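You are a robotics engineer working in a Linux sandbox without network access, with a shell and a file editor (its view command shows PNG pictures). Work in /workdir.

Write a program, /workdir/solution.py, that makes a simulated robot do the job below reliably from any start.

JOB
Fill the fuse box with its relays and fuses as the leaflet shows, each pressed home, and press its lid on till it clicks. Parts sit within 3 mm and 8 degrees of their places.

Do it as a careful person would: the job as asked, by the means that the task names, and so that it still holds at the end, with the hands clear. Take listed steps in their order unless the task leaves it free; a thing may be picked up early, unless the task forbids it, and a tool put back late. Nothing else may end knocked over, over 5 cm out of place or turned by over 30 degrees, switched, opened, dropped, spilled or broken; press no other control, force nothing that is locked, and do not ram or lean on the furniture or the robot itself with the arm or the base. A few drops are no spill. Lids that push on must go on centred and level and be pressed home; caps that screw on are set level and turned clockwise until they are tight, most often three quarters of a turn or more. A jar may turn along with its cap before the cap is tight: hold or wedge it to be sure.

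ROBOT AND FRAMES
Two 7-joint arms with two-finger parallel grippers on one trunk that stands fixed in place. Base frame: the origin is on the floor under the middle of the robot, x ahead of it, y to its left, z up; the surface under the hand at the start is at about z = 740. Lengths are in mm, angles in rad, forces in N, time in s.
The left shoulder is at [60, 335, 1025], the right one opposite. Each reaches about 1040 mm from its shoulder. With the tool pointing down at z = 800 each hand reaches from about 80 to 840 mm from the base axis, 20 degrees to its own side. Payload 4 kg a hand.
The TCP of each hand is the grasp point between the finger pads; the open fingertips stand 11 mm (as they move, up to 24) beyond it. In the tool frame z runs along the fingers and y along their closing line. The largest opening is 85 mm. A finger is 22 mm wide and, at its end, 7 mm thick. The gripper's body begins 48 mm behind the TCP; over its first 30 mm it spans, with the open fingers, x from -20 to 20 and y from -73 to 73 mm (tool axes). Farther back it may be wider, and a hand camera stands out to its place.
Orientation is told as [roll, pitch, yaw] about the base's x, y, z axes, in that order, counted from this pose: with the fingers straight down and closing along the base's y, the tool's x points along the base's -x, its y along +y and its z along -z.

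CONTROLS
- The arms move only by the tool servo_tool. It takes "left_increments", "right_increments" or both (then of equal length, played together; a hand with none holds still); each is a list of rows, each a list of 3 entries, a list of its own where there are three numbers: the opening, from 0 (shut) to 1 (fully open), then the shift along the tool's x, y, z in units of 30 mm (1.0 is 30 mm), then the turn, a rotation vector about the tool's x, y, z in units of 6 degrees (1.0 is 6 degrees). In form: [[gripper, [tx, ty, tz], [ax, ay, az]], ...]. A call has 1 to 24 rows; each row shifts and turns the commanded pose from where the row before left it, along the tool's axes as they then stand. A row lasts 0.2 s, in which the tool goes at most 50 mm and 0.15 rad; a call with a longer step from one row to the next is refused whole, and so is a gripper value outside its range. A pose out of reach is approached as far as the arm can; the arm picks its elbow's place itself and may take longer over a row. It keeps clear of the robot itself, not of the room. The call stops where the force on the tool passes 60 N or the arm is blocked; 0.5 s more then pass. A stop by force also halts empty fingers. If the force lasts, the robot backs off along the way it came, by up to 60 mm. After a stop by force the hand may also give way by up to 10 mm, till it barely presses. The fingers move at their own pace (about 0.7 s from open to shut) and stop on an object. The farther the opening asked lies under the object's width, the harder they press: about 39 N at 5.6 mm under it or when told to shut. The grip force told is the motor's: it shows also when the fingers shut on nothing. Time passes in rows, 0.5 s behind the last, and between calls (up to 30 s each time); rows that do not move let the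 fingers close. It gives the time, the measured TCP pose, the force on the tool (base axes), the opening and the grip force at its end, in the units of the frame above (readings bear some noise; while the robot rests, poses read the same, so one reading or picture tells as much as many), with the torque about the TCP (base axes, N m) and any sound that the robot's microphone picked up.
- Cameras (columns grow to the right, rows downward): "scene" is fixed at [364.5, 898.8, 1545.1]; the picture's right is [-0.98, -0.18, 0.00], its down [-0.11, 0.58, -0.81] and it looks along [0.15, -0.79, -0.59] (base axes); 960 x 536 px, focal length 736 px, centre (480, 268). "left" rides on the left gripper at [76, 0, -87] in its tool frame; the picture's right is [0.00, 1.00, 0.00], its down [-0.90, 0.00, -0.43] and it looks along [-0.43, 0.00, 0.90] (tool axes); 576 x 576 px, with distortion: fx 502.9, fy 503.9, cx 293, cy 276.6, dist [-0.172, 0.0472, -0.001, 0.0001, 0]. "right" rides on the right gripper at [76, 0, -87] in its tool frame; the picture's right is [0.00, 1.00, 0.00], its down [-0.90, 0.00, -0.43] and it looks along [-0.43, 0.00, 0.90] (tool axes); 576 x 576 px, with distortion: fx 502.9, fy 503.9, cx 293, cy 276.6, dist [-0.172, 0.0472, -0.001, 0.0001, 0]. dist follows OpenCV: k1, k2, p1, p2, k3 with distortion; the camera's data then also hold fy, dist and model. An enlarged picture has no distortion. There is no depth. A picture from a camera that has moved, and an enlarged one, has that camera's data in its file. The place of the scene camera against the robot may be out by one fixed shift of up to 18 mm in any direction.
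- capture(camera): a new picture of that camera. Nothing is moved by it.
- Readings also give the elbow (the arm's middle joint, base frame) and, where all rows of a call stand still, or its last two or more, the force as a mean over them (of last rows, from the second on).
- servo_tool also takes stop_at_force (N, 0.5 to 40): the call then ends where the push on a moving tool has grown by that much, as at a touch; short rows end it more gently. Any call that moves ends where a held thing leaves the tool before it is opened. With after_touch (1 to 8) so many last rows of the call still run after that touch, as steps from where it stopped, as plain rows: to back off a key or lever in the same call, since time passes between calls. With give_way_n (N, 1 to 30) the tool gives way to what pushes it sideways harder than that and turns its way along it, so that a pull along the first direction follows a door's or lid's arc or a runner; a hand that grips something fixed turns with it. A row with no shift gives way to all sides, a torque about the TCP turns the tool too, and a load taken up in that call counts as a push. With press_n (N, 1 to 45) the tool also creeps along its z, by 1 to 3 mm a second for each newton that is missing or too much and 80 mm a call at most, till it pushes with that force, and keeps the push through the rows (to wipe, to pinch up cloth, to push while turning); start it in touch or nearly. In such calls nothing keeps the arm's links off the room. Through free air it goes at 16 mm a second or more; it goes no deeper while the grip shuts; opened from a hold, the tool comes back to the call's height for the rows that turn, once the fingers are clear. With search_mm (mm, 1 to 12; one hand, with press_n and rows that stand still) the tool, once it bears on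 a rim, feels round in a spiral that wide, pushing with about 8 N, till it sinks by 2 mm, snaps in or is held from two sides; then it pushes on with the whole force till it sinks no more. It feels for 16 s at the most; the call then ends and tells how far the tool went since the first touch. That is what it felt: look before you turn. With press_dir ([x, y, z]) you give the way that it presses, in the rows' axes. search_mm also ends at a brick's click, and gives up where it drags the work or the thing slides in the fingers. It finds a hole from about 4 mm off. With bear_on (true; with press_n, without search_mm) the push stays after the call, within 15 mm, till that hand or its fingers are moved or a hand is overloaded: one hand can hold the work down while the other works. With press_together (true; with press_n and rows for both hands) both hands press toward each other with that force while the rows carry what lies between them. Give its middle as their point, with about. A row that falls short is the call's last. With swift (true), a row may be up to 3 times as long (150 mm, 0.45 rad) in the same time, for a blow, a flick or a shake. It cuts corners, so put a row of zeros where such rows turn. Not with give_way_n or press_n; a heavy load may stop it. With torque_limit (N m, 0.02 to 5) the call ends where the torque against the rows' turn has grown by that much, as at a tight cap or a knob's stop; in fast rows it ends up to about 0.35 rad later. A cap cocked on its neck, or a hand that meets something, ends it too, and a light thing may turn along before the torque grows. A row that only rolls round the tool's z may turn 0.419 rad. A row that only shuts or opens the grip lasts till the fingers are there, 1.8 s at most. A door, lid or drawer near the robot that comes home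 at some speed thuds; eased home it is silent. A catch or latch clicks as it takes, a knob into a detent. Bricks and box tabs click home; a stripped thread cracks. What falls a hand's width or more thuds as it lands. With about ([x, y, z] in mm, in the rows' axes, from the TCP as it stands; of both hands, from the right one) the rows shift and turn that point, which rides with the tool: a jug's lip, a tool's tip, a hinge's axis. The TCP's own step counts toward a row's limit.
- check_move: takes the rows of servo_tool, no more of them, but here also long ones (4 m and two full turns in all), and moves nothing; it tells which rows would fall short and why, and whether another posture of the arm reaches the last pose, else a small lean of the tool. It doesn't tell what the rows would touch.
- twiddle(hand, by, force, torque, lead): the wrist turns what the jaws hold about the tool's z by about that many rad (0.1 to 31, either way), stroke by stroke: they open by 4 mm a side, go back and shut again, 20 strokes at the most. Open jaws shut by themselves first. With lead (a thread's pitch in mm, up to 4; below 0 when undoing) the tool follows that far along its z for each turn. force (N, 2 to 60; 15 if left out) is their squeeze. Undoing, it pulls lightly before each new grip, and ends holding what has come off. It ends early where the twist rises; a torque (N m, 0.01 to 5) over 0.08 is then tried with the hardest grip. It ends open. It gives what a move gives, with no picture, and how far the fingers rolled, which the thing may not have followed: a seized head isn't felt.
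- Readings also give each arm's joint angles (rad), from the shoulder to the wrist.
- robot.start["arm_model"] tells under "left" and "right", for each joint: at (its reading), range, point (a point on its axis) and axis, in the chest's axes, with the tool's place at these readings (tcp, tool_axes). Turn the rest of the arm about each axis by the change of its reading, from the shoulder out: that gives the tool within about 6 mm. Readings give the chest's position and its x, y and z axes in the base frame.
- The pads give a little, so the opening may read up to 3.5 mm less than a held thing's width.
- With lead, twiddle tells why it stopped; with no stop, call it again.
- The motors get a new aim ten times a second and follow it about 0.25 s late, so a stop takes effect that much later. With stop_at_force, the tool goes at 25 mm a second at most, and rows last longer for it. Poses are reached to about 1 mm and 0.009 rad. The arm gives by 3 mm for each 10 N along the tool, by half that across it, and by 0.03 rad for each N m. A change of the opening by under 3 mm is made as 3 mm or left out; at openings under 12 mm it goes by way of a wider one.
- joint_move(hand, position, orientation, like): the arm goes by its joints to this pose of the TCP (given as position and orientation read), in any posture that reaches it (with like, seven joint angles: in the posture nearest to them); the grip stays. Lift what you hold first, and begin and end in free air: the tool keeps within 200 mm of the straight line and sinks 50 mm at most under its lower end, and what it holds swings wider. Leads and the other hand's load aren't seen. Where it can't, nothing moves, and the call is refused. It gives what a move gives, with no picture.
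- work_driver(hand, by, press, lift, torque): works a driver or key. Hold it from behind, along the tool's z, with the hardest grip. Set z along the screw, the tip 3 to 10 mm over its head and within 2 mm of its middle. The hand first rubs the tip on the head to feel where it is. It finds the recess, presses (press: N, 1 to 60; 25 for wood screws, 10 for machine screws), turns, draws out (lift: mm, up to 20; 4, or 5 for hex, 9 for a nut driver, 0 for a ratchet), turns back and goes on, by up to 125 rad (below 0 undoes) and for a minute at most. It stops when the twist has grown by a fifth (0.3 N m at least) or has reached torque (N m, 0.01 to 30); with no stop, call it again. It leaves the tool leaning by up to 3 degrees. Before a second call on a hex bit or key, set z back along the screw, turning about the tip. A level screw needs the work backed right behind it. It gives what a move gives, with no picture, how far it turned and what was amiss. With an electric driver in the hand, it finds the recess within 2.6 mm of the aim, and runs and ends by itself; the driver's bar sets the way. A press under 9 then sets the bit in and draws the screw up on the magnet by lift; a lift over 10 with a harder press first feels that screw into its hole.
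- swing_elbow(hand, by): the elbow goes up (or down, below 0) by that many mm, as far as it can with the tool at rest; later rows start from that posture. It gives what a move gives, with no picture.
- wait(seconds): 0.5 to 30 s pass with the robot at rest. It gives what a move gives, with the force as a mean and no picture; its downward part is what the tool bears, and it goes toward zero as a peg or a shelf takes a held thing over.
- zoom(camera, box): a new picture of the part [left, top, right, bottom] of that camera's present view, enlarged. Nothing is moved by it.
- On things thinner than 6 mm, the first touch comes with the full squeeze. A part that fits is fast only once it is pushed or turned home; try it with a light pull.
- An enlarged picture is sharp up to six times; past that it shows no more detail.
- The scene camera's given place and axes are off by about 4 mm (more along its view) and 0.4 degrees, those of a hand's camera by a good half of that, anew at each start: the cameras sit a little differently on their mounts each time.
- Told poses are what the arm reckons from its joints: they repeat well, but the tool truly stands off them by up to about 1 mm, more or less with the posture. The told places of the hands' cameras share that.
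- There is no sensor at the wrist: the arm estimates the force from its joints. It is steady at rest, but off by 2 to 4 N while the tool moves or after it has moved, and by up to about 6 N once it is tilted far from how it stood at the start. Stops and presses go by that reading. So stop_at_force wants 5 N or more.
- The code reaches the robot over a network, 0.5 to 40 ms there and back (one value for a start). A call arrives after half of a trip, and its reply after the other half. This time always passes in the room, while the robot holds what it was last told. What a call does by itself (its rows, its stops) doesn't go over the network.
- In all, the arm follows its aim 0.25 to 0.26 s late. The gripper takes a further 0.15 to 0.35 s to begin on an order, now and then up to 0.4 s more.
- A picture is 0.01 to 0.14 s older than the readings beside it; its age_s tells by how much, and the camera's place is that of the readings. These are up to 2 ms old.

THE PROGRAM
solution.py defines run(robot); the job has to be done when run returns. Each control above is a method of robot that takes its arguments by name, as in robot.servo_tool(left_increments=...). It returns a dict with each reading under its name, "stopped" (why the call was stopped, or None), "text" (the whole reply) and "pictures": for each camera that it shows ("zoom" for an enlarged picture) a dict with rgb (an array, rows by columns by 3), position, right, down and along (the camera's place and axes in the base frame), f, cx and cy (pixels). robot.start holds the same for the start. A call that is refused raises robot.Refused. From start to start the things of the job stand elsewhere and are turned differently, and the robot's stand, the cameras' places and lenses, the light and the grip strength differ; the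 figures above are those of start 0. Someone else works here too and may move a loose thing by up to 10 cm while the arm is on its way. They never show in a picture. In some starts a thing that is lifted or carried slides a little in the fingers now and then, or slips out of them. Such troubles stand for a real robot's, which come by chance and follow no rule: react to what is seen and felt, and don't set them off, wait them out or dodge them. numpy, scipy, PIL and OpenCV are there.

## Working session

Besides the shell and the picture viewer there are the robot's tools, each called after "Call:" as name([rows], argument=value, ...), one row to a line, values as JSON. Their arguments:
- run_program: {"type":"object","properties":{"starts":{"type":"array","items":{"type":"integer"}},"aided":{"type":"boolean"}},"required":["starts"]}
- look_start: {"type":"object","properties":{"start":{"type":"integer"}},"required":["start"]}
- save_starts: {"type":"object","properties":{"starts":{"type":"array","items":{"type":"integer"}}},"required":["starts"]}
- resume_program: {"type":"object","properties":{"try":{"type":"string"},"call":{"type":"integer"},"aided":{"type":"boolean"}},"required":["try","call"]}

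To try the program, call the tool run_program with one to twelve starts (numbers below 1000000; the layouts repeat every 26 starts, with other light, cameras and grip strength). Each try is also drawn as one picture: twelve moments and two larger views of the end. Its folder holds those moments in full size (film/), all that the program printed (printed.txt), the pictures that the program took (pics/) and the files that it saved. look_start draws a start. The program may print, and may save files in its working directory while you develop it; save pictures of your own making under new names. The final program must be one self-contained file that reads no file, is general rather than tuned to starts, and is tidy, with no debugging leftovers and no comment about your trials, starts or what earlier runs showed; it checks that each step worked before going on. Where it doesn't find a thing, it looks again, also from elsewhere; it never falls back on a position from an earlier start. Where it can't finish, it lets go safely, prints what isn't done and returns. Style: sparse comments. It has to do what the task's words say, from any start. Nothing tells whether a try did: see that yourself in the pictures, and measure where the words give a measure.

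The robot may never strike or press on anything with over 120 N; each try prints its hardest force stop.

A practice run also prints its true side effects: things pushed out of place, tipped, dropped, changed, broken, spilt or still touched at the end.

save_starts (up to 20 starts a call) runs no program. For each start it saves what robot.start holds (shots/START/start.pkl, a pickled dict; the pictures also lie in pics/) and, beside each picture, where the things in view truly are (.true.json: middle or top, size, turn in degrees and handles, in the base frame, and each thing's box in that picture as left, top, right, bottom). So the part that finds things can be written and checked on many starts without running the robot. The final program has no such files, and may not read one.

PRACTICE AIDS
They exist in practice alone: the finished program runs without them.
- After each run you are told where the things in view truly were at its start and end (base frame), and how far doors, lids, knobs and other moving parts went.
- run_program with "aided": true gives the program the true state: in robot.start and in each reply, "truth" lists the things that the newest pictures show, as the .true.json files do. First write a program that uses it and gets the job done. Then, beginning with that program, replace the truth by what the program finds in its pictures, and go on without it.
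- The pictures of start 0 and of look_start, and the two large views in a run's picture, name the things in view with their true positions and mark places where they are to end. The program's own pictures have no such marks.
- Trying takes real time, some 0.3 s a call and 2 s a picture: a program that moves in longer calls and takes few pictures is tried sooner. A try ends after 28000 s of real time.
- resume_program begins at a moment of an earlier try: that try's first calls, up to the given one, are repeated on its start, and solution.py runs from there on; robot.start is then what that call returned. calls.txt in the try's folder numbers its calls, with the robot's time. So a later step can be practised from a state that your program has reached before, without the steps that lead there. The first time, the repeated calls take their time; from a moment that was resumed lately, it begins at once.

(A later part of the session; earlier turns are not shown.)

```bash
cd /workdir; cat src/c_view.py src/d_box.py
```

```text
# ---------------------------------------------------------------- pictures

def sample(image, pixels):
    flat = np.asarray(pixels, np.float32).reshape(-1, 2)
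    padded = np.resize(flat, (len(flat) // 1024 + 1, 1024, 2))
    values = cv2.remap(image, padded, None, cv2.INTER_LINEAR, borderMode=cv2.BORDER_REPLICATE)
    return values.reshape(-1, *image.shape[2:])[:len(flat)].reshape(*np.shape(pixels)[:-1], *image.shape[2:])


class View:
    def __init__(self, picture, arm):
        self.arm, self.rgb = arm, picture["rgb"]
        self.f, self.centre = picture["f"], np.array([picture["cx"], picture["cy"]]) - 0.5
        self.size = self.rgb.shape[0]
        self.tool = arm.pose
        self.fingers = [b.at(self.tool) for b in fingers(arm.width)]
        self.place()

    def place(self):
        self.camera = self.tool @ CAMERA @ Pose(self.arm.mount_error[:3], turn(self.arm.mount_error[3:]))

    @cached_property
    def tones(self):
        return np.sqrt(cv2.GaussianBlur(self.rgb.astype(np.float32), (0, 0), 0.8) + 10)

    @cached_property
    def open(self):
        """The part of the picture that the hand's own fingers leave free."""
        mask = np.zeros((self.size, self.size), np.uint8)
        mask[3:-3, 3:-3] = 1
        return mask * (1 - self.cover([Block(b.pose, b.half + 1) for b in self.fingers]))

    def cover(self, blocks):
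        mask = np.zeros((self.size, self.size), np.uint8)
        for b in blocks:
            pixels = np.clip(self.project(b.corners()), -3e4, 3e4)
            cv2.fillConvexPoly(mask, cv2.convexHull(np.round(pixels * 8).astype(np.int32)), 1, shift=3)
        return mask

    def project(self, points):
        v = (points - self.camera.p) @ self.camera.R
        return self.centre + self.f * v[..., :2] / np.maximum(v[..., 2:], 1e-3)

    def rays(self, pixels):
        xy = (np.asarray(pixels, float) - self.centre) / self.f
        return unit(np.concatenate([xy, np.ones_like(xy[..., :1])], -1) @ self.camera.R.T)

    def window(self, shape):
        """The rectangle of the picture that a block may cover, and the rays through it."""
        corners = shape.corners()
        pixels = self.project(corners)
        if ((corners - self.camera.p) @ self.camera.R[:, 2]).min() < 1:
            pixels = np.array([[0, 0], [self.size, self.size]])
        (left, top), (right, bottom) = (np.clip(ends, 0, self.size).astype(int) for ends in (pixels.min(0), pixels.max(0) + 2))
        return np.s_[top:bottom, left:right], self.rays(np.mgrid[left:right, top:bottom].T)

    def on_level(self, pixels, height):
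        rays = self.rays(pixels)
        return self.camera.p + rays * (height - self.camera.p[2]) / np.minimum(rays[..., 2:], -1e-3)

    def scale(self, point):
        """Pixels to the millimetre at a point."""
        return self.f / np.maximum((point - self.camera.p) @ self.camera.R[:, 2], 1)

    def shows(self, points, screens=()):
        return (sample(self.open, self.project(points)) > 0) & ~hidden(self.camera.p, points, screens)

    def edges(self, points, along, reach, bright=None):
        """Seeks edges within reach (mm) of points: gives each one's pixel, way across and contrast."""
        pixels = self.project(points)
        way = unit(self.project(points + 0.1 * along) - pixels)
        across = way[:, ::-1] * [-1, 1]
        span = max(2.0, reach * self.scale(points.mean(0)))
        steps = np.linspace(-span - 1, span + 1, 2 * int(min(span * 1.5, 24)) + 5)
        line = pixels[:, None] + across[:, None] * steps[:, None]
        profile = np.mean([sample(self.tones, line + k * way[:, None]) for k in (-1.5, 0, 1.5)], 0)
        slope = profile[:, 2:] - profile[:, :-2]
        if bright is None:
            slope = np.linalg.norm(slope, axis=-1)
        else:
            sense = np.sign(np.sum((self.project(points + 0.1 * bright) - pixels) * across, -1))
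            slope = np.maximum(slope.max(-1) * (sense[:, None] > 0), -slope.min(-1) * (sense[:, None] < 0)).clip(0)
        steps, rows = steps[1:-1], np.arange(len(points))
        peaks = slope[:, 1:-1] * (slope[:, 1:-1] >= np.maximum(slope[:, :-2], slope[:, 2:]))
        best = 1 + np.argmax(np.sqrt(peaks) * np.exp(-0.5 * (steps[1:-1] / span) ** 2), 1)
        a, b, c = (slope[rows, best + k] for k in (-1, 0, 1))
        offset = steps[best] + (steps[1] - steps[0]) * np.clip(0.5 * (a - c) / np.minimum(a - 2 * b + c, -1e-6), -1, 1)
        return pixels + across * offset[:, None], way, peaks[rows, best - 1]

    def planes(self, pixels, way):
        return unit(np.cross(self.rays(pixels), self.rays(pixels + way)))


def view_pose(target, azimuth, incline, distance, roll=0.0):
    """The tool pose whose camera faces the target, which shows above the fingers."""
    ray = spin(Z, azimuth) @ spin(Y, -incline) @ -Z
    R = frame(ray, spin(Z, azimuth) @ Y) @ spin(Z, roll) @ spin(X, -7)
    return Pose(target - distance * ray, R) @ CAMERA.inverse()


def solve(jacobian, misses, weights, prior_misses, prior_spread):
    """One weighted least-squares step with a Gaussian prior."""
    stiffness = np.diag(1 / np.square(prior_spread)) if np.ndim(prior_spread) == 1 else np.linalg.inv(prior_spread)
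    weighted = jacobian.T * weights
    return -np.linalg.solve(weighted @ jacobian + stiffness, weighted @ misses + stiffness @ prior_misses)


def gap_between(pose, other):
    return np.r_[pose.p - other.p, turn_of(pose.R @ other.R.T)]


# ---------------------------------------------------------------- the kit

# Kit frame: the middle of the fuse box's top, x to the rear. Rectangles are given by middle and size.
BOX_TOP, HOLDER_LEVEL, BOARD_LEVEL, TABLE_LEVEL = 784.0, -19.0, -36.0, -44.0
MARKS = ([(-60.5, y, 3.5, 14) for y in range(-75, 76, 25)] + [(-13, y, 1.8, 12) for y in (-76, 76)]
         + [(27.5, y, 1.8, 22) for y in (-66, -22, 22, 66)])
POCKETS = ([(64.3, y, 24, 20) for y in (168, 218, 268, 318)] + [(6.25, y, 10, 30) for y in (248, 286, 324)]
           + [(6.25, y, 20, 10.5) for y in (166, 206)])
SMALL_POCKETS = [(-51.7, y, 20, 6) for y in range(160, 329, 28)]
BOARD = block((-104, 115), (-352.5, 352.5), (TABLE_LEVEL, BOARD_LEVEL))
BOARD_LABEL = block((-101.5, -89.5), (241, 346), (BOARD_LEVEL - 1, BOARD_LEVEL + 0.1))
HOLDER = block((-74, 88.5), (145, 345), (BOARD_LEVEL, HOLDER_LEVEL))
FUSE_BOX = [block((-65, 65), (-95, 95), (-10, 0)), block((-69, 69), (-99, 99), (BOARD_LEVEL, -10))]
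FITTINGS = ([block((53 * i, 76 * i), (84 * j, 107 * j), (BOARD_LEVEL, -28)) for i in (-1, 1) for j in (-1, 1)]
            + [block((69, 82), (-38, -24), (-27, -13))])


def outline(rectangles, level=0.0, pitch=1.5, bright=1):
    """Points on the edges of flat rectangles, with the way along each edge and the way to its bright side."""
    rows = []
    for x, y, dx, dy in rectangles:
        for inward, along, depth, length in ((X, Y, dx, dy), (Y, X, dy, dx)):
            count = int((length - 1.5) / pitch) + 1
            for side, s in itertools.product((-1, 1), (np.arange(count) - (count - 1) / 2) * pitch):
                rows.append([[x, y, level] + along * s - side * inward * depth / 2, along, side * bright * inward])
    return np.array(rows).transpose(1, 0, 2)


MARK_EDGES = outline(MARKS)
HOLDER_EDGES = np.hstack([outline(POCKETS, HOLDER_LEVEL, 4, -1),
                          outline([(*HOLDER.pose.p[:2], *2 * HOLDER.half[:2])], HOLDER_LEVEL, 6)])


def flatten(view, pose, x, y):
    """The picture laid out on the xy plane of a pose, and where it is in sight."""
    points = pose(np.stack(np.meshgrid(x, y, 0, indexing="ij"), -1)[:, :, 0])
    pixels = view.project(points)
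    return sample(view.rgb, pixels).astype(np.float32), sample(view.open, pixels) > 0


def mark_pattern(x, y):
    pattern = np.zeros((len(x), len(y)), np.float32)
    for mx, my, dx, dy in MARKS:
        pattern += np.outer(np.clip(dx / 2 + 0.5 - np.abs(x - mx), 0, 1), np.clip(dy / 2 + 0.5 - np.abs(y - my), 0, 1))
    return cv2.GaussianBlur(pattern, (0, 0), 1)


def match_box(view, guess, reach, turns=(0,), depths=(0,)):
    """Slides the pattern of marks over the picture: gives the likeness and the pose."""
    pattern = mark_pattern(np.arange(-64, 65), np.arange(-92, 93))
    found = []
    for degrees, depth in itertools.product(turns, depths):
        pose = Pose(guess.p + depth * unit(guess.p - view.camera.p), guess.R @ spin(Z, degrees))
        image, seen = flatten(view, pose, np.arange(-64 - reach, 65 + reach), np.arange(-92 - reach, 93 + reach))
        light = image.max(-1)
        light = np.where(seen, light, np.percentile(light, 25)).astype(np.float32)
        light = cv2.morphologyEx(light, cv2.MORPH_OPEN, np.ones((1, 9)))
        _, likeness, _, (j, i) = cv2.minMaxLoc(cv2.matchTemplate(light, pattern, cv2.TM_CCOEFF_NORMED))
        found.append((likeness, pose @ Pose([i - reach, j - reach, 0])))
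    return max(found, key=lambda f: f[0])


def sight(view, pose, edges, reach, screens=()):
    """The points of these edges that show clearly, and the planes (camera frame) in which they are seen."""
    points, along, bright = edges[:, view.shows(pose(edges[0]), screens)]
    if len(points) < 12:
        return np.zeros((0, 3)), np.zeros((0, 3))
    pixels, way, contrast = view.edges(pose(points), along @ pose.R.T, reach, bright @ pose.R.T)
    clear = contrast > 0.4 * np.median(contrast) + 0.2
    return points[clear], view.planes(pixels[clear], way[clear]) @ view.camera.R


def fit_edges(views, edges, guess, spread, reaches, screens=()):
    """The pose near the guess that puts the edges where the pictures show them, and the share that agrees."""
    pose = guess
    for reach in reaches:
        sightings = [sight(view, pose, edges, reach, screens) for view in views]
        points = np.vstack([s[0] for s in sightings])
        planes = np.vstack([s[1] @ view.camera.R.T for s, view in zip(sightings, views)])
        eyes = np.repeat([view.camera.p for view in views], [len(s[0]) for s in sightings], 0)
        for _ in range(3):
            world = pose(points)
            misses = np.sum(planes * (world - eyes), -1)
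            weights = 4 / (1 + (misses / (0.3 * reach)) ** 2)
            pose = pose.nudged(solve(np.c_[planes, np.cross(world - pose.p, planes)], misses, weights,
                                     gap_between(pose, guess), spread))
    return pose, np.sum(np.abs(misses) < 0.5 * reach) / edges.shape[1]


def calibrate(views, kit):
    """Finds the kit and how each camera sits on its mount from pictures of the marks and the holder."""
    edges = np.hstack([MARK_EDGES, HOLDER_EDGES])
    seen = {}
    for view in views:
        if view.shows(kit(MARK_EDGES[0])).mean() > 0.5 and angle(view.camera.p - kit.p, Z) < 52:
            guess = match_box(view, kit, 14, (-0.7, 0, 0.7), range(-8, 9, 2))[1]
            pose, share = fit_edges([view], MARK_EDGES, guess, np.r_[3, 3, 3, [0.02] * 3], (1.6, 1.2, 0.8))
            if share > 0.4:
                seen[view] = sight(view, pose, MARK_EDGES, 0.6)
    arms = sorted({view.arm for view in views}, key=lambda arm: arm.name)
    if any(sum(view.arm is arm for view in seen) < 2 for arm in arms):
        raise Trouble("the marks on the fuse box are not clear enough")
    level = Pose(kit.p, frame(Z, kit.R[:, 0]))
    spread = np.r_[50, 50, 0.25, 2e-4, 2e-4, 1, [1.4, 1.4, 3.5, 0.003, 0.003, 0.003] * len(arms)]
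    for reach in (9, 9, 3, 2, 1.5, 1, 1):
        rows, misses, weights = [], [], []
        for view in views:
            points, planes = seen.get(view, (np.zeros((0, 3)),) * 2)
            if reach < 9:
                more = sight(view, kit, edges if reach < 2 else HOLDER_EDGES, reach, [b.at(kit) for b in FUSE_BOX])
                points, planes = more if reach < 2 else (np.vstack([points, more[0]]), np.vstack([planes, more[1]]))
            world, planes, first = kit(points), planes @ view.camera.R.T, 6 + 6 * arms.index(view.arm)
            row = np.zeros((len(points), len(spread)))
            row[:, :6] = np.c_[planes, np.cross(world - kit.p, planes)]
            row[:, first:first + 6] = -np.c_[planes @ view.camera.R, np.cross(world - view.camera.p, planes) @ view.camera.R]
            rows.append(row)
            misses.append(np.sum(planes * (world - view.camera.p), -1))
            weights.append(60 / (100 + len(points)) / (1 + (misses[-1] / (0.6 * reach)) ** 2))
        mounts = [arm.mount_error for arm in arms]
        step = solve(np.vstack(rows), np.concatenate(misses), np.concatenate(weights),
                     np.concatenate([gap_between(kit, level)] + mounts), spread)
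        kit = kit.nudged(step[:6])
        for k, arm in enumerate(arms):
            arm.mount_error = arm.mount_error + step[6 + 6 * k:12 + 6 * k]
        for view in views:
            view.place()
    DEBUG("calibration", kit.p, turn_of(kit.R) * 1e3, [(a.name[0], a.mount_error * [1, 1, 1, 1e3, 1e3, 1e3]) for a in arms], np.array([np.median(abs(m)) for m in misses if len(m)]))
    return kit
```

```bash
cd /workdir; cat src/e_parts.py src/f_scene.py
```

```text
# ---------------------------------------------------------------- the parts

@dataclass(eq=False)
class Kind:
    """A part's frame lies in the middle of its body and is turned like the kit's once it is seated."""
    name: str
    half: np.ndarray
    pin_length: float = 0.0
    pins: tuple = ()
    sunk: float = 0.0
    mark: tuple = ()
    trim: str = "metal"

    @cached_property
    def blocks(self):
        ends = np.array([np.array([x, y, 0]) + side * way * width / 2 for x, y, way, width in self.pins for side in (-1, 1)])
        body = Block(Pose([0, 0, 0]), self.half)
        if not self.pins:
            return [body]
        low, high = ends.min(0) - 0.4, ends.max(0) + 0.4
        return [body, block((low[0], high[0]), (low[1], high[1]), (-self.half[2] - self.pin_length, -self.half[2]))]

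    @cached_property
    def likenesses(self):
        """The turns that leave the body looking much the same."""
        turns = Rotation.create_group("O").as_matrix().round()
        return turns[np.abs(np.abs(turns) @ self.half - self.half).max(1) < 1.6]

    @property
    def radius(self):
        return np.linalg.norm(self.half)


CUBE = Kind("cube relay", np.array([14, 14, 12.5]), 11, ((8, 0, Y, 6.3), (0, 8.4, X, 6.3), (0, -8.4, X, 6.3), (-8, 0, X, 6.3)),
            mark=(-11.2, 0, 2.7, 23))
SLIM = Kind("slim relay", np.array([11.5, 7.5, 12.5]), 11,
            ((7.15, 4.15, X, 4.8), (7.15, -4.15, X, 4.8), (1.2, 0, Y, 6.3), (-6.5, 0, X, 6.3)), mark=(-8.7, 0, 2.7, 10.4))
LARGE = Kind("large fuse", np.array([4.5, 14.5, 10.8]), 12.7, ((0, 8.1, Y, 8), (0, -8.1, Y, 8)), sunk=4.6)
SMALL = Kind("small fuse", np.array([9.55, 2.55, 6.15]), 6.5, ((4.7, 0, X, 5.2), (-4.7, 0, X, 5.2)), sunk=2.9)
LID = Kind("lid", np.array([68.5, 98.5, 20.5]), mark=(-37.5, 0, 20, 70.5), trim="yellow")
LID_HANDLE = block((-8, 8), (-28, 28), (20.5, 34.5))

# The leaflet's steps: kind, colour and place on the fuse box.
STEPS = [[(CUBE, colour, 43.2, y) for colour, y in zip(("black", "dark green", "black", "grey"), (66, 22, -22, -66))],
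         [(SLIM, "blue", 0.2, 76), (SLIM, "brown", 0.2, -76)],
         [(LARGE, "orange", 0.2, 40), (LARGE, "red", 0.2, 0), (LARGE, "green", 0.2, -40)],
         [(SMALL, colour, -38.8, y) for colour, y in
          zip(("red", "blue", "yellow", "white", "red", "purple", "blue"), range(75, -76, -25))]]


@dataclass(eq=False)
class Part:
    kind: Kind
    colour: str
    pose: Pose = None
    match: float = 0.0
    seated: bool = False

    def blocks(self, pose=None):
        return [b.at(pose or self.pose) for b in self.kind.blocks]

    def __str__(self):
        return f"{self.colour} {self.kind.name}"


# ---------------------------------------------------------------- colours

# Colour (the table's green is 1), the usual spread of its shading, the share in deep shade and the share in glare.
PAINTS = {"black": ((0.34, 0.34, 0.35), 0.25, 0.4, 0.05), "grey": ((0.95, 0.97, 1.0), 0.13, 0.5, 0.05),
          "dark green": ((0.31, 0.71, 0.47), 0.15, 0.5, 0.2), "green": ((0.31, 1.04, 0.5), 0.15, 0.4, 0.3),
          "blue": ((0.35, 0.67, 1.22), 0.15, 0.4, 0.3), "brown": ((0.77, 0.52, 0.37), 0.15, 0.4, 0.2),
          "orange": ((1.45, 0.8, 0.22), 0.15, 0.4, 0.3), "red": ((1.3, 0.33, 0.3), 0.15, 0.4, 0.3),
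          "yellow": ((1.44, 1.23, 0.24), 0.15, 0.4, 0.3), "purple": ((0.9, 0.5, 1.15), 0.15, 0.4, 0.3),
          "white": ((1.46, 1.44, 1.39), 0.13, 0.3, 0.2), "metal": ((1.42, 1.39, 1.35), 0.3, 0.5, 0.1),
          "table": ((0.83, 1.0, 0.895), 0.13, 0.2, 0.0), "board": ((0.36, 0.58, 0.86), 0.18, 0.3, 0.03),
          "holder": ((1.33, 1.33, 1.33), 0.14, 0.1, 0.0), "plain": ((1.1, 1.1, 1.11), 0.3, 0.6, 0.0),
          "shade": ((0.55, 0.57, 0.6), 0.3, 0.4, 0.0)}
PAINT_NAMES = list(PAINTS) + ["any"]
GRID = (140, 140, 36)


def colour_cells(rgb):
    r, g, b = np.moveaxis(rgb, -1, 0)
    index = [(r - g + 1.2) / 0.02, ((r + g) / 2 - b + 1.2) / 0.02, (r + g + b) / 0.18]
    return np.ravel_multi_index([i.astype(np.int32) for i in index], GRID, mode="clip")


@cache
def palette():
    """For each paint, how likely each colour cell is."""
    rng, count, rows = np.random.default_rng(0), 200_000, []
    for colour, spread, shaded, glaring in PAINTS.values():
        shade = np.where(rng.random(count) < shaded, rng.uniform(0.3, 1, count), np.abs(rng.normal(1, spread, count)))
        glare = rng.exponential(0.025, count) * glaring + (rng.random(count) < glaring) * rng.exponential(0.7, count) ** 2
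        lit = (np.outer(shade, colour) * rng.normal(1, 0.017 if spread < 0.3 else 0.03, (count, 3))) ** 2.2 + glare[:, None]
        seen = np.minimum(lit ** (1 / 2.2), rng.uniform(1.4, 2.1, (count, 1))) + rng.normal(0, 0.012, (count, 3))
        counts = np.bincount(colour_cells(seen), minlength=np.prod(GRID)).reshape(GRID).astype(np.float32)
        rows.append((0.95 * ndimage.gaussian_filter(counts, 0.7) + 0.05 * ndimage.gaussian_filter(counts, 2.5)).ravel() / count)
    return np.array(rows + [np.mean(rows, 0)])


class Reading:
    """A picture set against the known scenery: what each pixel should show, and how likely its colour is there."""

    def __init__(self, view, scenery):
        self.view = view
        names = np.full((view.size, view.size), PAINT_NAMES.index("any"))
        self.depth = np.full(names.shape, 5000, np.float32)
        for shape, paint in scenery:
            window, rays = view.window(shape)
            depth = shape.hit(view.camera.p, rays)
            nearer = depth < self.depth[window]
            names[window][nearer], self.depth[window][nearer] = PAINT_NAMES.index(paint), depth[nearer]
        self.names = names
        rgb = cv2.GaussianBlur(view.rgb.astype(np.float32), (0, 0), 0.7)
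        rgb /= 1 + (view.arm.cast - 1) * np.clip((255 - rgb.min(-1, keepdims=True)) / 50, 0, 1)
        plain = {paint: rgb[::4, ::4][((names == PAINT_NAMES.index(paint)) & (view.open > 0))[::4, ::4]].sum(-1)
                 / sum(PAINTS[paint][0]) for paint in ("table", "board", "holder")}
        levels = np.concatenate(list(plain.values()))
        self.rgb = rgb / (np.percentile(levels, 60) if len(levels) > 1500 else 1.1 * np.mean(rgb))
        self.cells = colour_cells(self.rgb)
        slack = int(np.clip(1.1 * view.f / np.median(self.depth), 1, 12))
        self.usual = np.max([palette()[np.roll(names, shift, (0, 1)), self.cells]
                             for shift in ((0, 0), (slack, slack), (slack, -slack), (-slack, slack), (-slack, -slack))], 0)

    def favour(self, paint, against=None, window=np.s_[:, :]):
        """From -1 to 1: how much better the paint explains each pixel than the scenery does."""
        cells = self.cells[window]
        usual = self.usual[window] if against is None else palette()[PAINT_NAMES.index(against), cells]
        own = palette()[PAINT_NAMES.index(paint), cells] + 2e-7
        usual = np.minimum(usual, 1.5e-3) if paint in ("white", "grey") else usual
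        odds = own / (usual + 0.3 * palette()[-1, cells] + 2e-7)
        return np.tanh(np.log(odds) / 2.5) * self.view.open[window]


# ---------------------------------------------------------------- finding a part's pose

@cache
def body_samples(kind):
    """Points on the three faces and nine edges that show from the side of +x, +y and +z."""
    nodes, shares = np.polynomial.legendre.leggauss(4)
    faces, edges = [], []
    for i, j, k in ((0, 1, 2), (1, 2, 0), (2, 0, 1)):
        u, v, w = np.eye(3)[[i, j, k]]
        faces += [[*kind.half * (u + a * v + b * w), i, p * q * kind.half[j] * kind.half[k]]
                  for (a, p), (b, q) in itertools.product(zip(nodes, shares), repeat=2)]
        edges += [[*(kind.half - 0.2) * (t * u + a * v + b * w), i, kind.half[i] / 3 * (0.6 if a == b else 1)]
                  for a, b in ((1, 1), (1, -1), (-1, 1)) for t in np.linspace(-0.8, 0.8, 6)]
    return np.array(faces, np.float32), np.array(edges, np.float32)


@cache
def trim_samples(kind):
    """Points on the faces and edges of the pins and of the mark on the head."""
    faces, edges, length = [], [], kind.pin_length
    for x, y, way, width in kind.pins:
        root, axis = np.array([x, y, -kind.half[2]]), int(way[1])
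        for t in (0.2, 0.5, 0.75):
            faces += [[*root + way * s * width - Z * t * length, 1 - axis, width * length / 6] for s in (-0.25, 0.25)]
            edges += [[*root + way * s * width - Z * t * length, 2, length / 4] for s in (-0.5, 0.5)]
        edges.append([*root - Z * length, axis, width / 2])
    if kind.mark:
        x, _, depth, width = kind.mark
        for y in np.linspace(-0.4, 0.4, 5) * width:
            faces.append([x, y, kind.half[2] + 0.05, 2, 0.6 * depth * width])
            edges += [[x + s * depth, y, kind.half[2] + 0.05, 1, width / 5] for s in (-0.5, 0.5)]
    return np.array(faces, np.float32), np.array(edges, np.float32)


def edge_field(rgb, blur):
    """Thin edges, each given as twice the angle that it runs at."""
    tones = cv2.GaussianBlur(np.sqrt(rgb + 0.1), (0, 0), 0.9) * 300
    dx, dy = (cv2.Sobel(tones, cv2.CV_32F, *order) for order in ((1, 0), (0, 1)))
    strength = np.sqrt(np.sum(dx ** 2 + dy ** 2, -1))
    grain = np.median(strength) + 4
    thin = cv2.Canny(dx.astype(np.int16), dy.astype(np.int16), grain, 1.5 * grain, L2gradient=True) > 0
    field = np.dstack([np.sum(dy ** 2 - dx ** 2, -1), -2 * np.sum(dx * dy, -1)])
    field *= (thin / (strength ** 2 + (4 * grain) ** 2))[..., None]
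    return cv2.GaussianBlur(field, (0, 0), blur) * 2.5 * blur


class Evidence:
    """Patches of several pictures about one place, to judge poses of a part by."""

    def __init__(self, readings, part, place, sharpness, others=()):
        self.kind = kind = part.kind
        reach = kind.radius * 1.25 + kind.pin_length + 6
        size = int(2 * reach * sharpness)
        layers, self.matrices, self.eyes = [], [], []
        for reading in readings:
            view = reading.view
            zoom = sharpness / view.scale(place)
            warp = np.c_[zoom * np.eye(2), size / 2 - zoom * view.project(place)]
            window = view.window(Block(Pose(place, view.camera.R), np.array([reach + 2, reach + 2, 0])))[0]
            if view.open[window].size == 0 or not view.shows(place + CORNERS * kind.half.min()).any():
                continue
            local = warp + np.c_[np.zeros((2, 2)), zoom * np.array([window[1].start, window[0].start])]

            def cut(image, how=cv2.INTER_LINEAR, border=cv2.BORDER_CONSTANT):
                image = cv2.GaussianBlur(image, (0, 0), 0.4 / zoom) if zoom < 0.7 and how != cv2.INTER_NEAREST else image
                return cv2.warpAffine(image, local, (size, size), flags=how, borderMode=border)

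            depth, taken = reading.depth.copy(), np.zeros(reading.depth.shape, bool)
            for shape in others:
                area, rays = view.window(shape)
                hit = shape.hit(view.camera.p, rays)
                taken[area] |= np.isfinite(hit)
                depth[area] = np.minimum(depth[area], hit)
            maps = [reading.favour(part.colour, None, window), reading.favour(kind.trim, None, window),
                    reading.favour(kind.trim, part.colour, window)]
            maps = cut(np.dstack([np.where(taken[window], np.minimum(m, 0), m) for m in maps]))
            free = cut(view.open[window].astype(np.float32), cv2.INTER_NEAREST)
            edges = edge_field(cut(reading.rgb[window], cv2.INTER_CUBIC, cv2.BORDER_REPLICATE).clip(0), 1.7) * free[..., None]
            maps = cv2.GaussianBlur(maps, (0, 0), 1.5)
            layer = np.dstack([maps, cut(depth[window], cv2.INTER_NEAREST) * free, edges])
            layers.append(np.pad(layer[1:-1, 1:-1], ((1, 1), (1, 1), (0, 0))))
            lens = np.r_[warp, [[0, 0, 1]]] @ np.array([[view.f, 0, view.centre[0]], [0, view.f, view.centre[1]], [0, 0, 1]])
            self.matrices.append(lens @ view.camera.R.T)
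            self.eyes.append(view.camera.p)
        self.size, self.sharpness, self.count = size, sharpness, len(layers)
        if layers:
            atlas = np.vstack(layers).astype(np.float32)
            self.fills, self.lines = np.ascontiguousarray(atlas[..., :4]), np.ascontiguousarray(atlas[..., [4, 5, 3]])
            self.matrices, self.eyes = np.array(self.matrices), np.array(self.eyes)

    def look_up(self, atlas, axes, origin, eye, points):
        x, y, z = np.moveaxis((axes.reshape(-1, 3) @ points.T).reshape(*origin.shape, -1) + origin[..., None], 2, 0)
        rows = np.clip(y / z, 0, self.size - 1) + np.arange(self.count, dtype=np.float32)[:, None] * self.size
        values = cv2.remap(atlas, (x / z).reshape(len(x), -1), rows.reshape(len(x), -1), cv2.INTER_LINEAR).reshape(*x.shape, -1)
        far = np.linalg.norm(eye, axis=-1, keepdims=True)
        return values, values[..., -1] > far - (eye / far) @ points.T - 1.5

    def tally(self, p, R, pins):
        """Per pose: the evidence for it and the evidence that a perfect match would give."""
        half = self.kind.half.astype(np.float32)
        eye = np.einsum("nvi,nij->nvj", self.eyes - p[:, None], R).astype(np.float32)
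        axes = (self.matrices @ R[:, None]).astype(np.float32)
        origin = np.einsum("vij,nvj->nvi", self.matrices, p[:, None] - self.eyes).astype(np.float32)
        du, dv = np.moveaxis((axes[:, :, :2] - (origin[..., :2] / origin[..., 2:])[..., None] * axes[:, :, 2:]), 2, 0)
        square = du ** 2 + dv ** 2 + 1e-6
        cos, sin, stretch = (du ** 2 - dv ** 2) / square, 2 * du * dv / square, np.sqrt(square) / origin[..., 2:] / self.sharpness
        facing = np.abs(eye) / np.linalg.norm(eye, axis=-1, keepdims=True)
        per_length = 0.4 * np.sqrt(np.prod(half) ** (2 / 3) * 4)
        got, most = 0, 0
        sets = [(body_samples(self.kind), axes * np.sign(eye)[:, :, None], np.abs(eye))]
        for k, ((faces, edges), mirrored, sight_from) in enumerate(sets + ([(trim_samples(self.kind), axes, eye)] if pins else [])):
            values, clear = self.look_up(self.fills, mirrored, origin, sight_from, faces[:, :3])
            area, fill = facing[..., faces[:, 3].astype(int)] * faces[:, 4], values[..., k]
            if k:
                before, behind = self.body_along(eye, faces[:, :3])
                area, fill = area * ~before, np.where(behind, values[..., 2], fill) - 0.25
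            got += np.sum(area * np.where(clear, fill, np.maximum(fill, 0)), (1, 2))
            most += np.sum(area * np.where(clear, 1, np.maximum(fill, 0)), (1, 2))
            values, clear = self.look_up(self.lines, mirrored, origin, sight_from, edges[:, :3])
            axis = edges[:, 3].astype(int)
            length = per_length * stretch[..., axis] * edges[:, 4] * clear
            if k:
                length *= 0.5 * ~self.body_along(eye, edges[:, :3])[0]
            got += np.sum(length * (values[..., 0] * cos[..., axis] + values[..., 1] * sin[..., axis] - 0.15), (1, 2))
            most += np.sum(length * 0.6, (1, 2))
        return got, most

    def body_along(self, eye, points):
        """Whether the body lies before and whether it lies behind each point, as seen from the eye."""
        inverse = 1 / (eye[:, :, None] + 1e-6)
        a, b = (-self.kind.half - points) * inverse, (self.kind.half - points) * inverse
        enter, leave = np.minimum(a, b).max(-1), np.maximum(a, b).min(-1)
        return (enter < leave) & (enter > 0), (enter < leave) & (enter <= 0)


def evolve(score, p, R, schedule, rng):
    """Moves each of the best poses toward the best of its random neighbours, round after round."""
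    shares = unit(np.log(8.5 / np.arange(1, 9))) ** 2
    for keep, shift, twist in schedule:
        if keep < len(p):
            best = np.argsort(-score(p, R))[:keep]
            p, R = p[best], R[best]
        steps = rng.normal(size=(len(p), 16, 6)) * np.repeat([shift, twist], 3)
        steps = np.concatenate([steps, -steps, 0 * steps[:, :1]], 1)
        marks = score((p[:, None] + steps[..., :3]).reshape(-1, 3),
                      turn(steps[..., 3:].reshape(-1, 3)) @ np.repeat(R, 33, 0)).reshape(len(p), -1)
        step = shares @ np.take_along_axis(steps, np.argsort(-marks, 1)[:, :8, None], 1)
        p, R = p + step[:, :3], turn(step[:, 3:]) @ R
    order = np.argsort(-score(p, R))
    return p[order], R[order]


# ---------------------------------------------------------------- the scene

BAR = 0.5
TABLE_FRONT = 345.0
LID_EDGES = outline([LID.mark], LID.half[2], 2)
LEAFLET = block((0, 30), (-210, 210), (0, 297)).at(Pose([0, 0, 0], spin(Y, 30)))


def slab(x, y, dx, dy, level):
    return block((x - dx / 2, x + dx / 2), (y - dy / 2, y + dy / 2), (level - 0.5, level))


class Relief:
    """The height of the scene on a grid in the kit's frame."""
    STEP, LOW, HIGH = 0.5, np.array([-420, -620]), np.array([400, 620])

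    def __init__(self, kit):
        self.kit = kit
        self.height = np.full(((self.HIGH - self.LOW) / self.STEP).astype(int), TABLE_LEVEL, np.float32)

    def add(self, shape, carve=None):
        shape = shape.at(self.kit.inverse())
        corners = shape.corners()[:, :2]
        (i0, j0), (i1, j1) = (np.clip((ends - self.LOW) / self.STEP + 0.5, 0, self.height.shape).astype(int)
                              for ends in (corners.min(0), corners.max(0)))
        if carve is not None:
            self.height[i0:i1, j0:j1] = carve
            return
        xy = self.LOW + (np.moveaxis(np.mgrid[i0:i1, j0:j1], 0, -1) + 0.5) * self.STEP
        sky = np.array([0, 0, 1e6])
        rays = unit(np.dstack([xy, np.zeros(xy.shape[:2])]) - sky)
        self.height[i0:i1, j0:j1] = np.maximum(self.height[i0:i1, j0:j1], sky[2] + rays[..., 2] * shape.hit(sky, rays))

    def grown(self, margin):
        other = copy.copy(self)
        disc = cv2.getStructuringElement(cv2.MORPH_ELLIPSE, (2 * round(abs(margin) / self.STEP) + 1,) * 2)
        other.height = (cv2.dilate if margin > 0 else cv2.erode)(self.height, disc)
        return other

    def clearance(self, points):
        local = (points - self.kit.p) @ self.kit.R
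        i, j = np.moveaxis(((local[..., :2] - self.LOW) / self.STEP).astype(int), -1, 0)
        return local[..., 2] - self.height.ravel()[np.ravel_multi_index((i, j), self.height.shape, mode="clip")]


class Scene:
    def __init__(self, kit):
        self.kit, self.box = kit, kit
        self.leaflet, self.lid = None, Part(LID, "black")
        self.parts = [Part(kind, colour) for step in STEPS for kind, colour, *_ in step]
        self.rng = np.random.default_rng(0)
        self.ground = Relief(kit)
        for shape in [BOARD, HOLDER] + FUSE_BOX + FITTINGS:
            self.ground.add(shape.at(kit))
        for pockets, floor in ((POCKETS, BOARD_LEVEL), (SMALL_POCKETS, HOLDER_LEVEL - 9.5)):
            for pocket in pockets:
                self.ground.add(slab(*pocket, 0).at(kit), floor)
        self.core, self.reach = self.ground.grown(-1.5), self.ground.grown(4)

    def scenery(self, without=None):
        fixed = [(block((-330, 330), (-560, 500), (TABLE_LEVEL - 1, TABLE_LEVEL)), "table"), (BOARD, "board"),
                 (BOARD_LABEL, "plain"), (HOLDER, "shade"),
                 (slab(*HOLDER.pose.p[:2], *2 * HOLDER.half[:2], HOLDER_LEVEL + 0.05), "holder")]
        fixed += [(slab(*pocket, HOLDER_LEVEL + 0.1), "shade") for pocket in POCKETS + SMALL_POCKETS]
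        fixed += [(shape, "plain") for shape in FITTINGS] + [(shape, "black") for shape in FUSE_BOX]
        shapes = [(shape.at(self.kit), paint) for shape, paint in fixed]
        if self.leaflet:
            shapes.append((LEAFLET.at(self.leaflet), "any"))
        if self.lid.pose and without is not self.lid:
            shapes += [(shape, "black") for shape in self.lid.blocks() + [LID_HANDLE.at(self.lid.pose)]]
            shapes.append((slab(*LID.mark, LID.half[2] + 0.1).at(self.lid.pose), "yellow"))
        return shapes

    def read(self, views, without=None):
        return [Reading(view, self.scenery(without)) for view in views]

    def others(self, part):
        shapes = [Block(b.pose, b.half + (2 if other is self.lid else 0.4))
                  for other in self.parts + [self.lid] if other.pose and other is not part for b in other.blocks()]
        return shapes + [Block(self.leaflet @ LEAFLET.pose, LEAFLET.half + 5)] if self.leaflet else shapes

    def balance(self, readings):
        """Sets each camera's colour cast by the table."""
        for arm in {reading.view.arm for reading in readings}:
            table = np.vstack([r.rgb[(r.names == PAINT_NAMES.index("table")) & (r.view.open > 0)][::50]
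                               for r in readings if r.view.arm is arm]) + 0.01
            arm.cast = arm.cast * (np.median(table / table[:, 1:2], 0) / PAINTS["table"][0]).astype(np.float32)

    def find_leaflet(self, readings):
        x, y = np.arange(100, 340, 2), np.arange(-440, 440, 2)
        points = self.kit(np.stack(np.meshgrid(x, y, TABLE_LEVEL + 1, indexing="ij"), -1)[:, :, 0])
        paper = self.votes(readings, points, lambda r: r.favour("holder"))
        foot = np.zeros((21, 231), np.float32)
        foot[:10], foot[10:, :10], foot[10:, -10:], foot[10:15, 10:-10] = -1, -1, -1, 2
        found = []
        for degrees in range(-20, 21):
            warp = cv2.getRotationMatrix2D((len(y) / 2, len(x) / 2), -degrees, 1)
            turned = cv2.warpAffine(paper.clip(0), warp, paper.shape[::-1])
            _, likeness, _, (j, i) = cv2.minMaxLoc(cv2.matchTemplate(turned, foot, cv2.TM_CCORR))
            j, i = cv2.invertAffineTransform(warp) @ [j + 115, i + 9.5, 1]
            found.append((likeness, self.kit @ Pose([x[0] + 2 * i, y[0] + 2 * j, TABLE_LEVEL], spin(Z, degrees))))
        likeness, self.leaflet = max(found, key=lambda f: f[0])
        return likeness

    @staticmethod
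    def votes(readings, points, image, sights=None):
        total, count = -0.2, 1
        for reading, (pixels, seen) in zip(readings, sights or Scene.sights(readings, points)):
            total, count = total + seen * sample(image(reading).astype(np.float32), pixels), count + seen
        return (total / count).astype(np.float32)

    @staticmethod
    def sights(readings, points):
        result = []
        for reading in readings:
            pixels = reading.view.project(points).astype(np.float32)
            result.append((pixels, (sample(reading.view.open, pixels) > 0)
                           & (sample(reading.depth, pixels) > np.linalg.norm(points - reading.view.camera.p, axis=-1) - 4)))
        return result

    def likely_places(self, readings, points, sights, part):
        """The spots where most pictures show a patch of the part's size and colour."""
        others = self.others(part)

        def patches(reading):
            blur = 0.2 * part.kind.radius * reading.view.scale(points.mean((0, 1, 2)))
            favour = np.minimum(reading.favour(part.colour), 1 - reading.view.cover(others))
            return cv2.GaussianBlur(favour, (0, 0), np.clip(blur, 1, 25))

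        votes = self.votes(readings, points, patches, sights)
        flat = votes.max(-1)
        peaks = np.argwhere((flat == ndimage.maximum_filter(flat, 2 * int(part.kind.radius / 5) + 1)) & (flat > -0.25))
        return [points[ij][votes[ij].argmax()] for ij in sorted(map(tuple, peaks), key=lambda ij: -flat[ij])]

    def locate(self, readings, missing, x=(-300, 240), y=(-480, 520)):
        """Seeks the missing parts in a stretch of the kit's frame, the bigger ones first."""
        x = np.arange(max(x[0], TABLE_FRONT - self.kit.p[0]), x[1], 3)
        points = self.kit(np.stack(np.meshgrid(x, np.arange(*y, 3), [-41.5, -37, -33, -28, -23, -17.5, -12, -6, 3, 12],
                                               indexing="ij"), -1))
        sights = self.sights(readings, points)
        for kind, (extra, least) in itertools.product((CUBE, SLIM, LARGE, SMALL), ((1, 0.42), (7, 0.2))):
            wanted, fits = [part for part in missing if part.kind is kind and not part.pose], []
            for colour, part in {part.colour: part for part in wanted}.items():
                count = sum(other.colour == colour for other in wanted)
                for place in self.likely_places(readings, points, sights, part)[:count + extra]:
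                    fits.append((*self.fit(readings, part, place), colour))
            for pose, match, colour in sorted(fits, key=lambda fit: -fit[1]):
                part = next((part for part in wanted if part.colour == colour and not part.pose), None)
                if part and match > least and all(shape.distance(pose.p) > 1 for shape in self.others(part)):
                    part.pose, part.match = pose, match
            DEBUG(kind.name, [(c, None if p is None else p.p.round().tolist(), round(float(m), 2)) for p, m, c in fits]) if fits else 0

    def find_lid(self, readings):
        """Finds the lid as a large dark patch, then fits its body and its label."""
        x, y = np.arange(TABLE_FRONT - self.kit.p[0], 280, 4), np.arange(-560, 560, 4)
        points = self.kit(np.stack(np.meshgrid(x, y, BOARD_LEVEL + 2 * LID.half[2], indexing="ij"), -1)[:, :, 0])
        others = self.others(self.lid) + [Block(self.kit @ b.pose, b.half + 3) for b in FUSE_BOX]
        dark = self.votes(readings, points, lambda r: np.minimum(r.favour("black"), 1 - r.view.cover(others)))
        place = points[np.unravel_index(cv2.blur(dark, (30, 30)).argmax(), dark.shape)] - Z * LID.half[2]
        evidence = Evidence(readings, self.lid, place, 1.0, others)
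        if evidence.count < 2:
            return False
        R = spin(Z, self.rng.uniform(0, 360, 3000))
        score = self.judge(evidence, True, lambda p, R: 0.01 * (np.abs(p[:, 2] - place[2]) + angle(R[..., 2], Z)))
        p, R = evolve(score, place + self.rng.normal(0, [20, 20, 0], (len(R), 3)), R,
                      [(keep, 5 * s, 0.04 * s) for keep, s in ((30, 1), (20, 1), (10, 0.7), (6, 0.5), (3, 0.3), (1, 0.2))], self.rng)
        got, most = evidence.tally(p[:1], R[:1], True)
        self.lid.match = got[0] / most[0]
        self.lid.pose = Pose(p[0], R[0]) if self.lid.match > 0.35 else None
        return self.lid.pose is not None

    def unrest(self, kind, p, R):
        """A cost for poses that sink into the ground, float over it or stand askew."""
        hull = np.vstack([np.array(list(itertools.product((-1, 0, 1), repeat=3))) * kind.half, kind.blocks[-1].corners()])
        points = p[:, None] + hull @ R.transpose(0, 2, 1)
        askew = np.degrees(np.arccos(np.abs(R[:, 2]).max(1).clip(0, 1)))
        return (0.04 * np.clip(-self.core.clearance(points[:, :27]).min(1) - 1, 0, 4)
                + 0.003 * np.clip(-self.core.clearance(points[:, 27:]).min(1) - 1, 0, 4)
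                + 0.02 * np.clip(self.reach.clearance(points).min(1) - 1.5, 0, 4) + 0.025 * askew / (askew + 8))

    @staticmethod
    def judge(evidence, trim, penalty, bar=0.0):
        usual = 40 * np.prod(evidence.kind.half) ** (2 / 3) * evidence.count

        def score(p, R):
            got, most = evidence.tally(p, R, trim)
            return (got - bar * most) / usual - penalty(p, R)
        return score

    def fit(self, readings, part, place):
        """The part's pose near a place, however it lies, and how well the pictures bear it out."""
        kind, rng = part.kind, self.rng
        evidence = Evidence(readings, part, place, 24 / kind.radius ** 0.9, self.others(part))
        if evidence.count < min(3, len(readings)):
            return None, 0
        penalty = partial(self.unrest, kind)
        flat = spin(Z, rng.uniform(0, 360, 500)) @ Rotation.create_group("O").as_matrix()[rng.integers(24, size=500)]
        R = np.vstack([flat, Rotation.random(700, rng).as_matrix()])
        p = place + rng.normal(0, 0.1 * kind.radius, (len(R), 3))
        size = kind.radius / 12
        p, R = evolve(self.judge(evidence, False, penalty), p, R,
                      [(keep, size * s, 0.13 * s) for keep, s in ((40, 1.5), (30, 1.3), (20, 1), (14, 0.8), (8, 0.6), (5, 0.5), (3, 0.4))], rng)
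        R = np.vstack([r @ kind.likenesses for r in R[:2]])
        p = np.repeat(p[:2], len(kind.likenesses), 0)
        p, R = evolve(self.judge(evidence, True, penalty, 0.5 * BAR), p, R,
                      [(keep, size * s, 0.1 * s) for keep, s in ((16, 0.6), (12, 0.5), (6, 0.4), (4, 0.3), (2, 0.2), (1, 0.15))], rng)
        got, most = evidence.tally(p[:1], R[:1], True)
        return Pose(p[0], R[0]), got[0] / (most[0] + 1e-6)

    def refine(self, readings, part, guess, penalty, loose=1.0, turns=None):
        """Sharpens a pose by close pictures. Gives the pose, the match and the lead over other ways round."""
        kind = part.kind
        turns = kind.likenesses if turns is None else turns
        p, R = np.tile(guess.p, (len(turns), 1)), guess.R @ turns
        size = np.sqrt(kind.radius / 12)
        for sharpness, schedule in ((24, [(24, 1.2 * loose), (24, 0.8 * loose), (16, 0.6), (12, 0.5)]),
                                    (52, [(12, 0.4), (8, 0.3), (8, 0.2), (8, 0.12), (8, 0.08)])):
            evidence = Evidence(readings, part, p[0], sharpness / kind.radius ** 0.8, self.others(part))
            if not evidence.count:
                return guess, 0, 0
            score = self.judge(evidence, True, penalty, BAR)
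            p, R = evolve(score, p, R, [(keep, size * s, 0.1 * s / size) for keep, s in schedule], self.rng)
        got, most = evidence.tally(p, R, True)
        marks, alike = score(p, R), angle(R[..., 2], R[0, :, 2]) < 30
        if kind.mark:
            alike &= angle(R[..., 0], R[0, :, 0]) < 30
        return Pose(p[0], R[0]), got[0] / (most[0] + 1e-6), marks[0] - np.max(marks[~alike], initial=marks[0] - 1)
```

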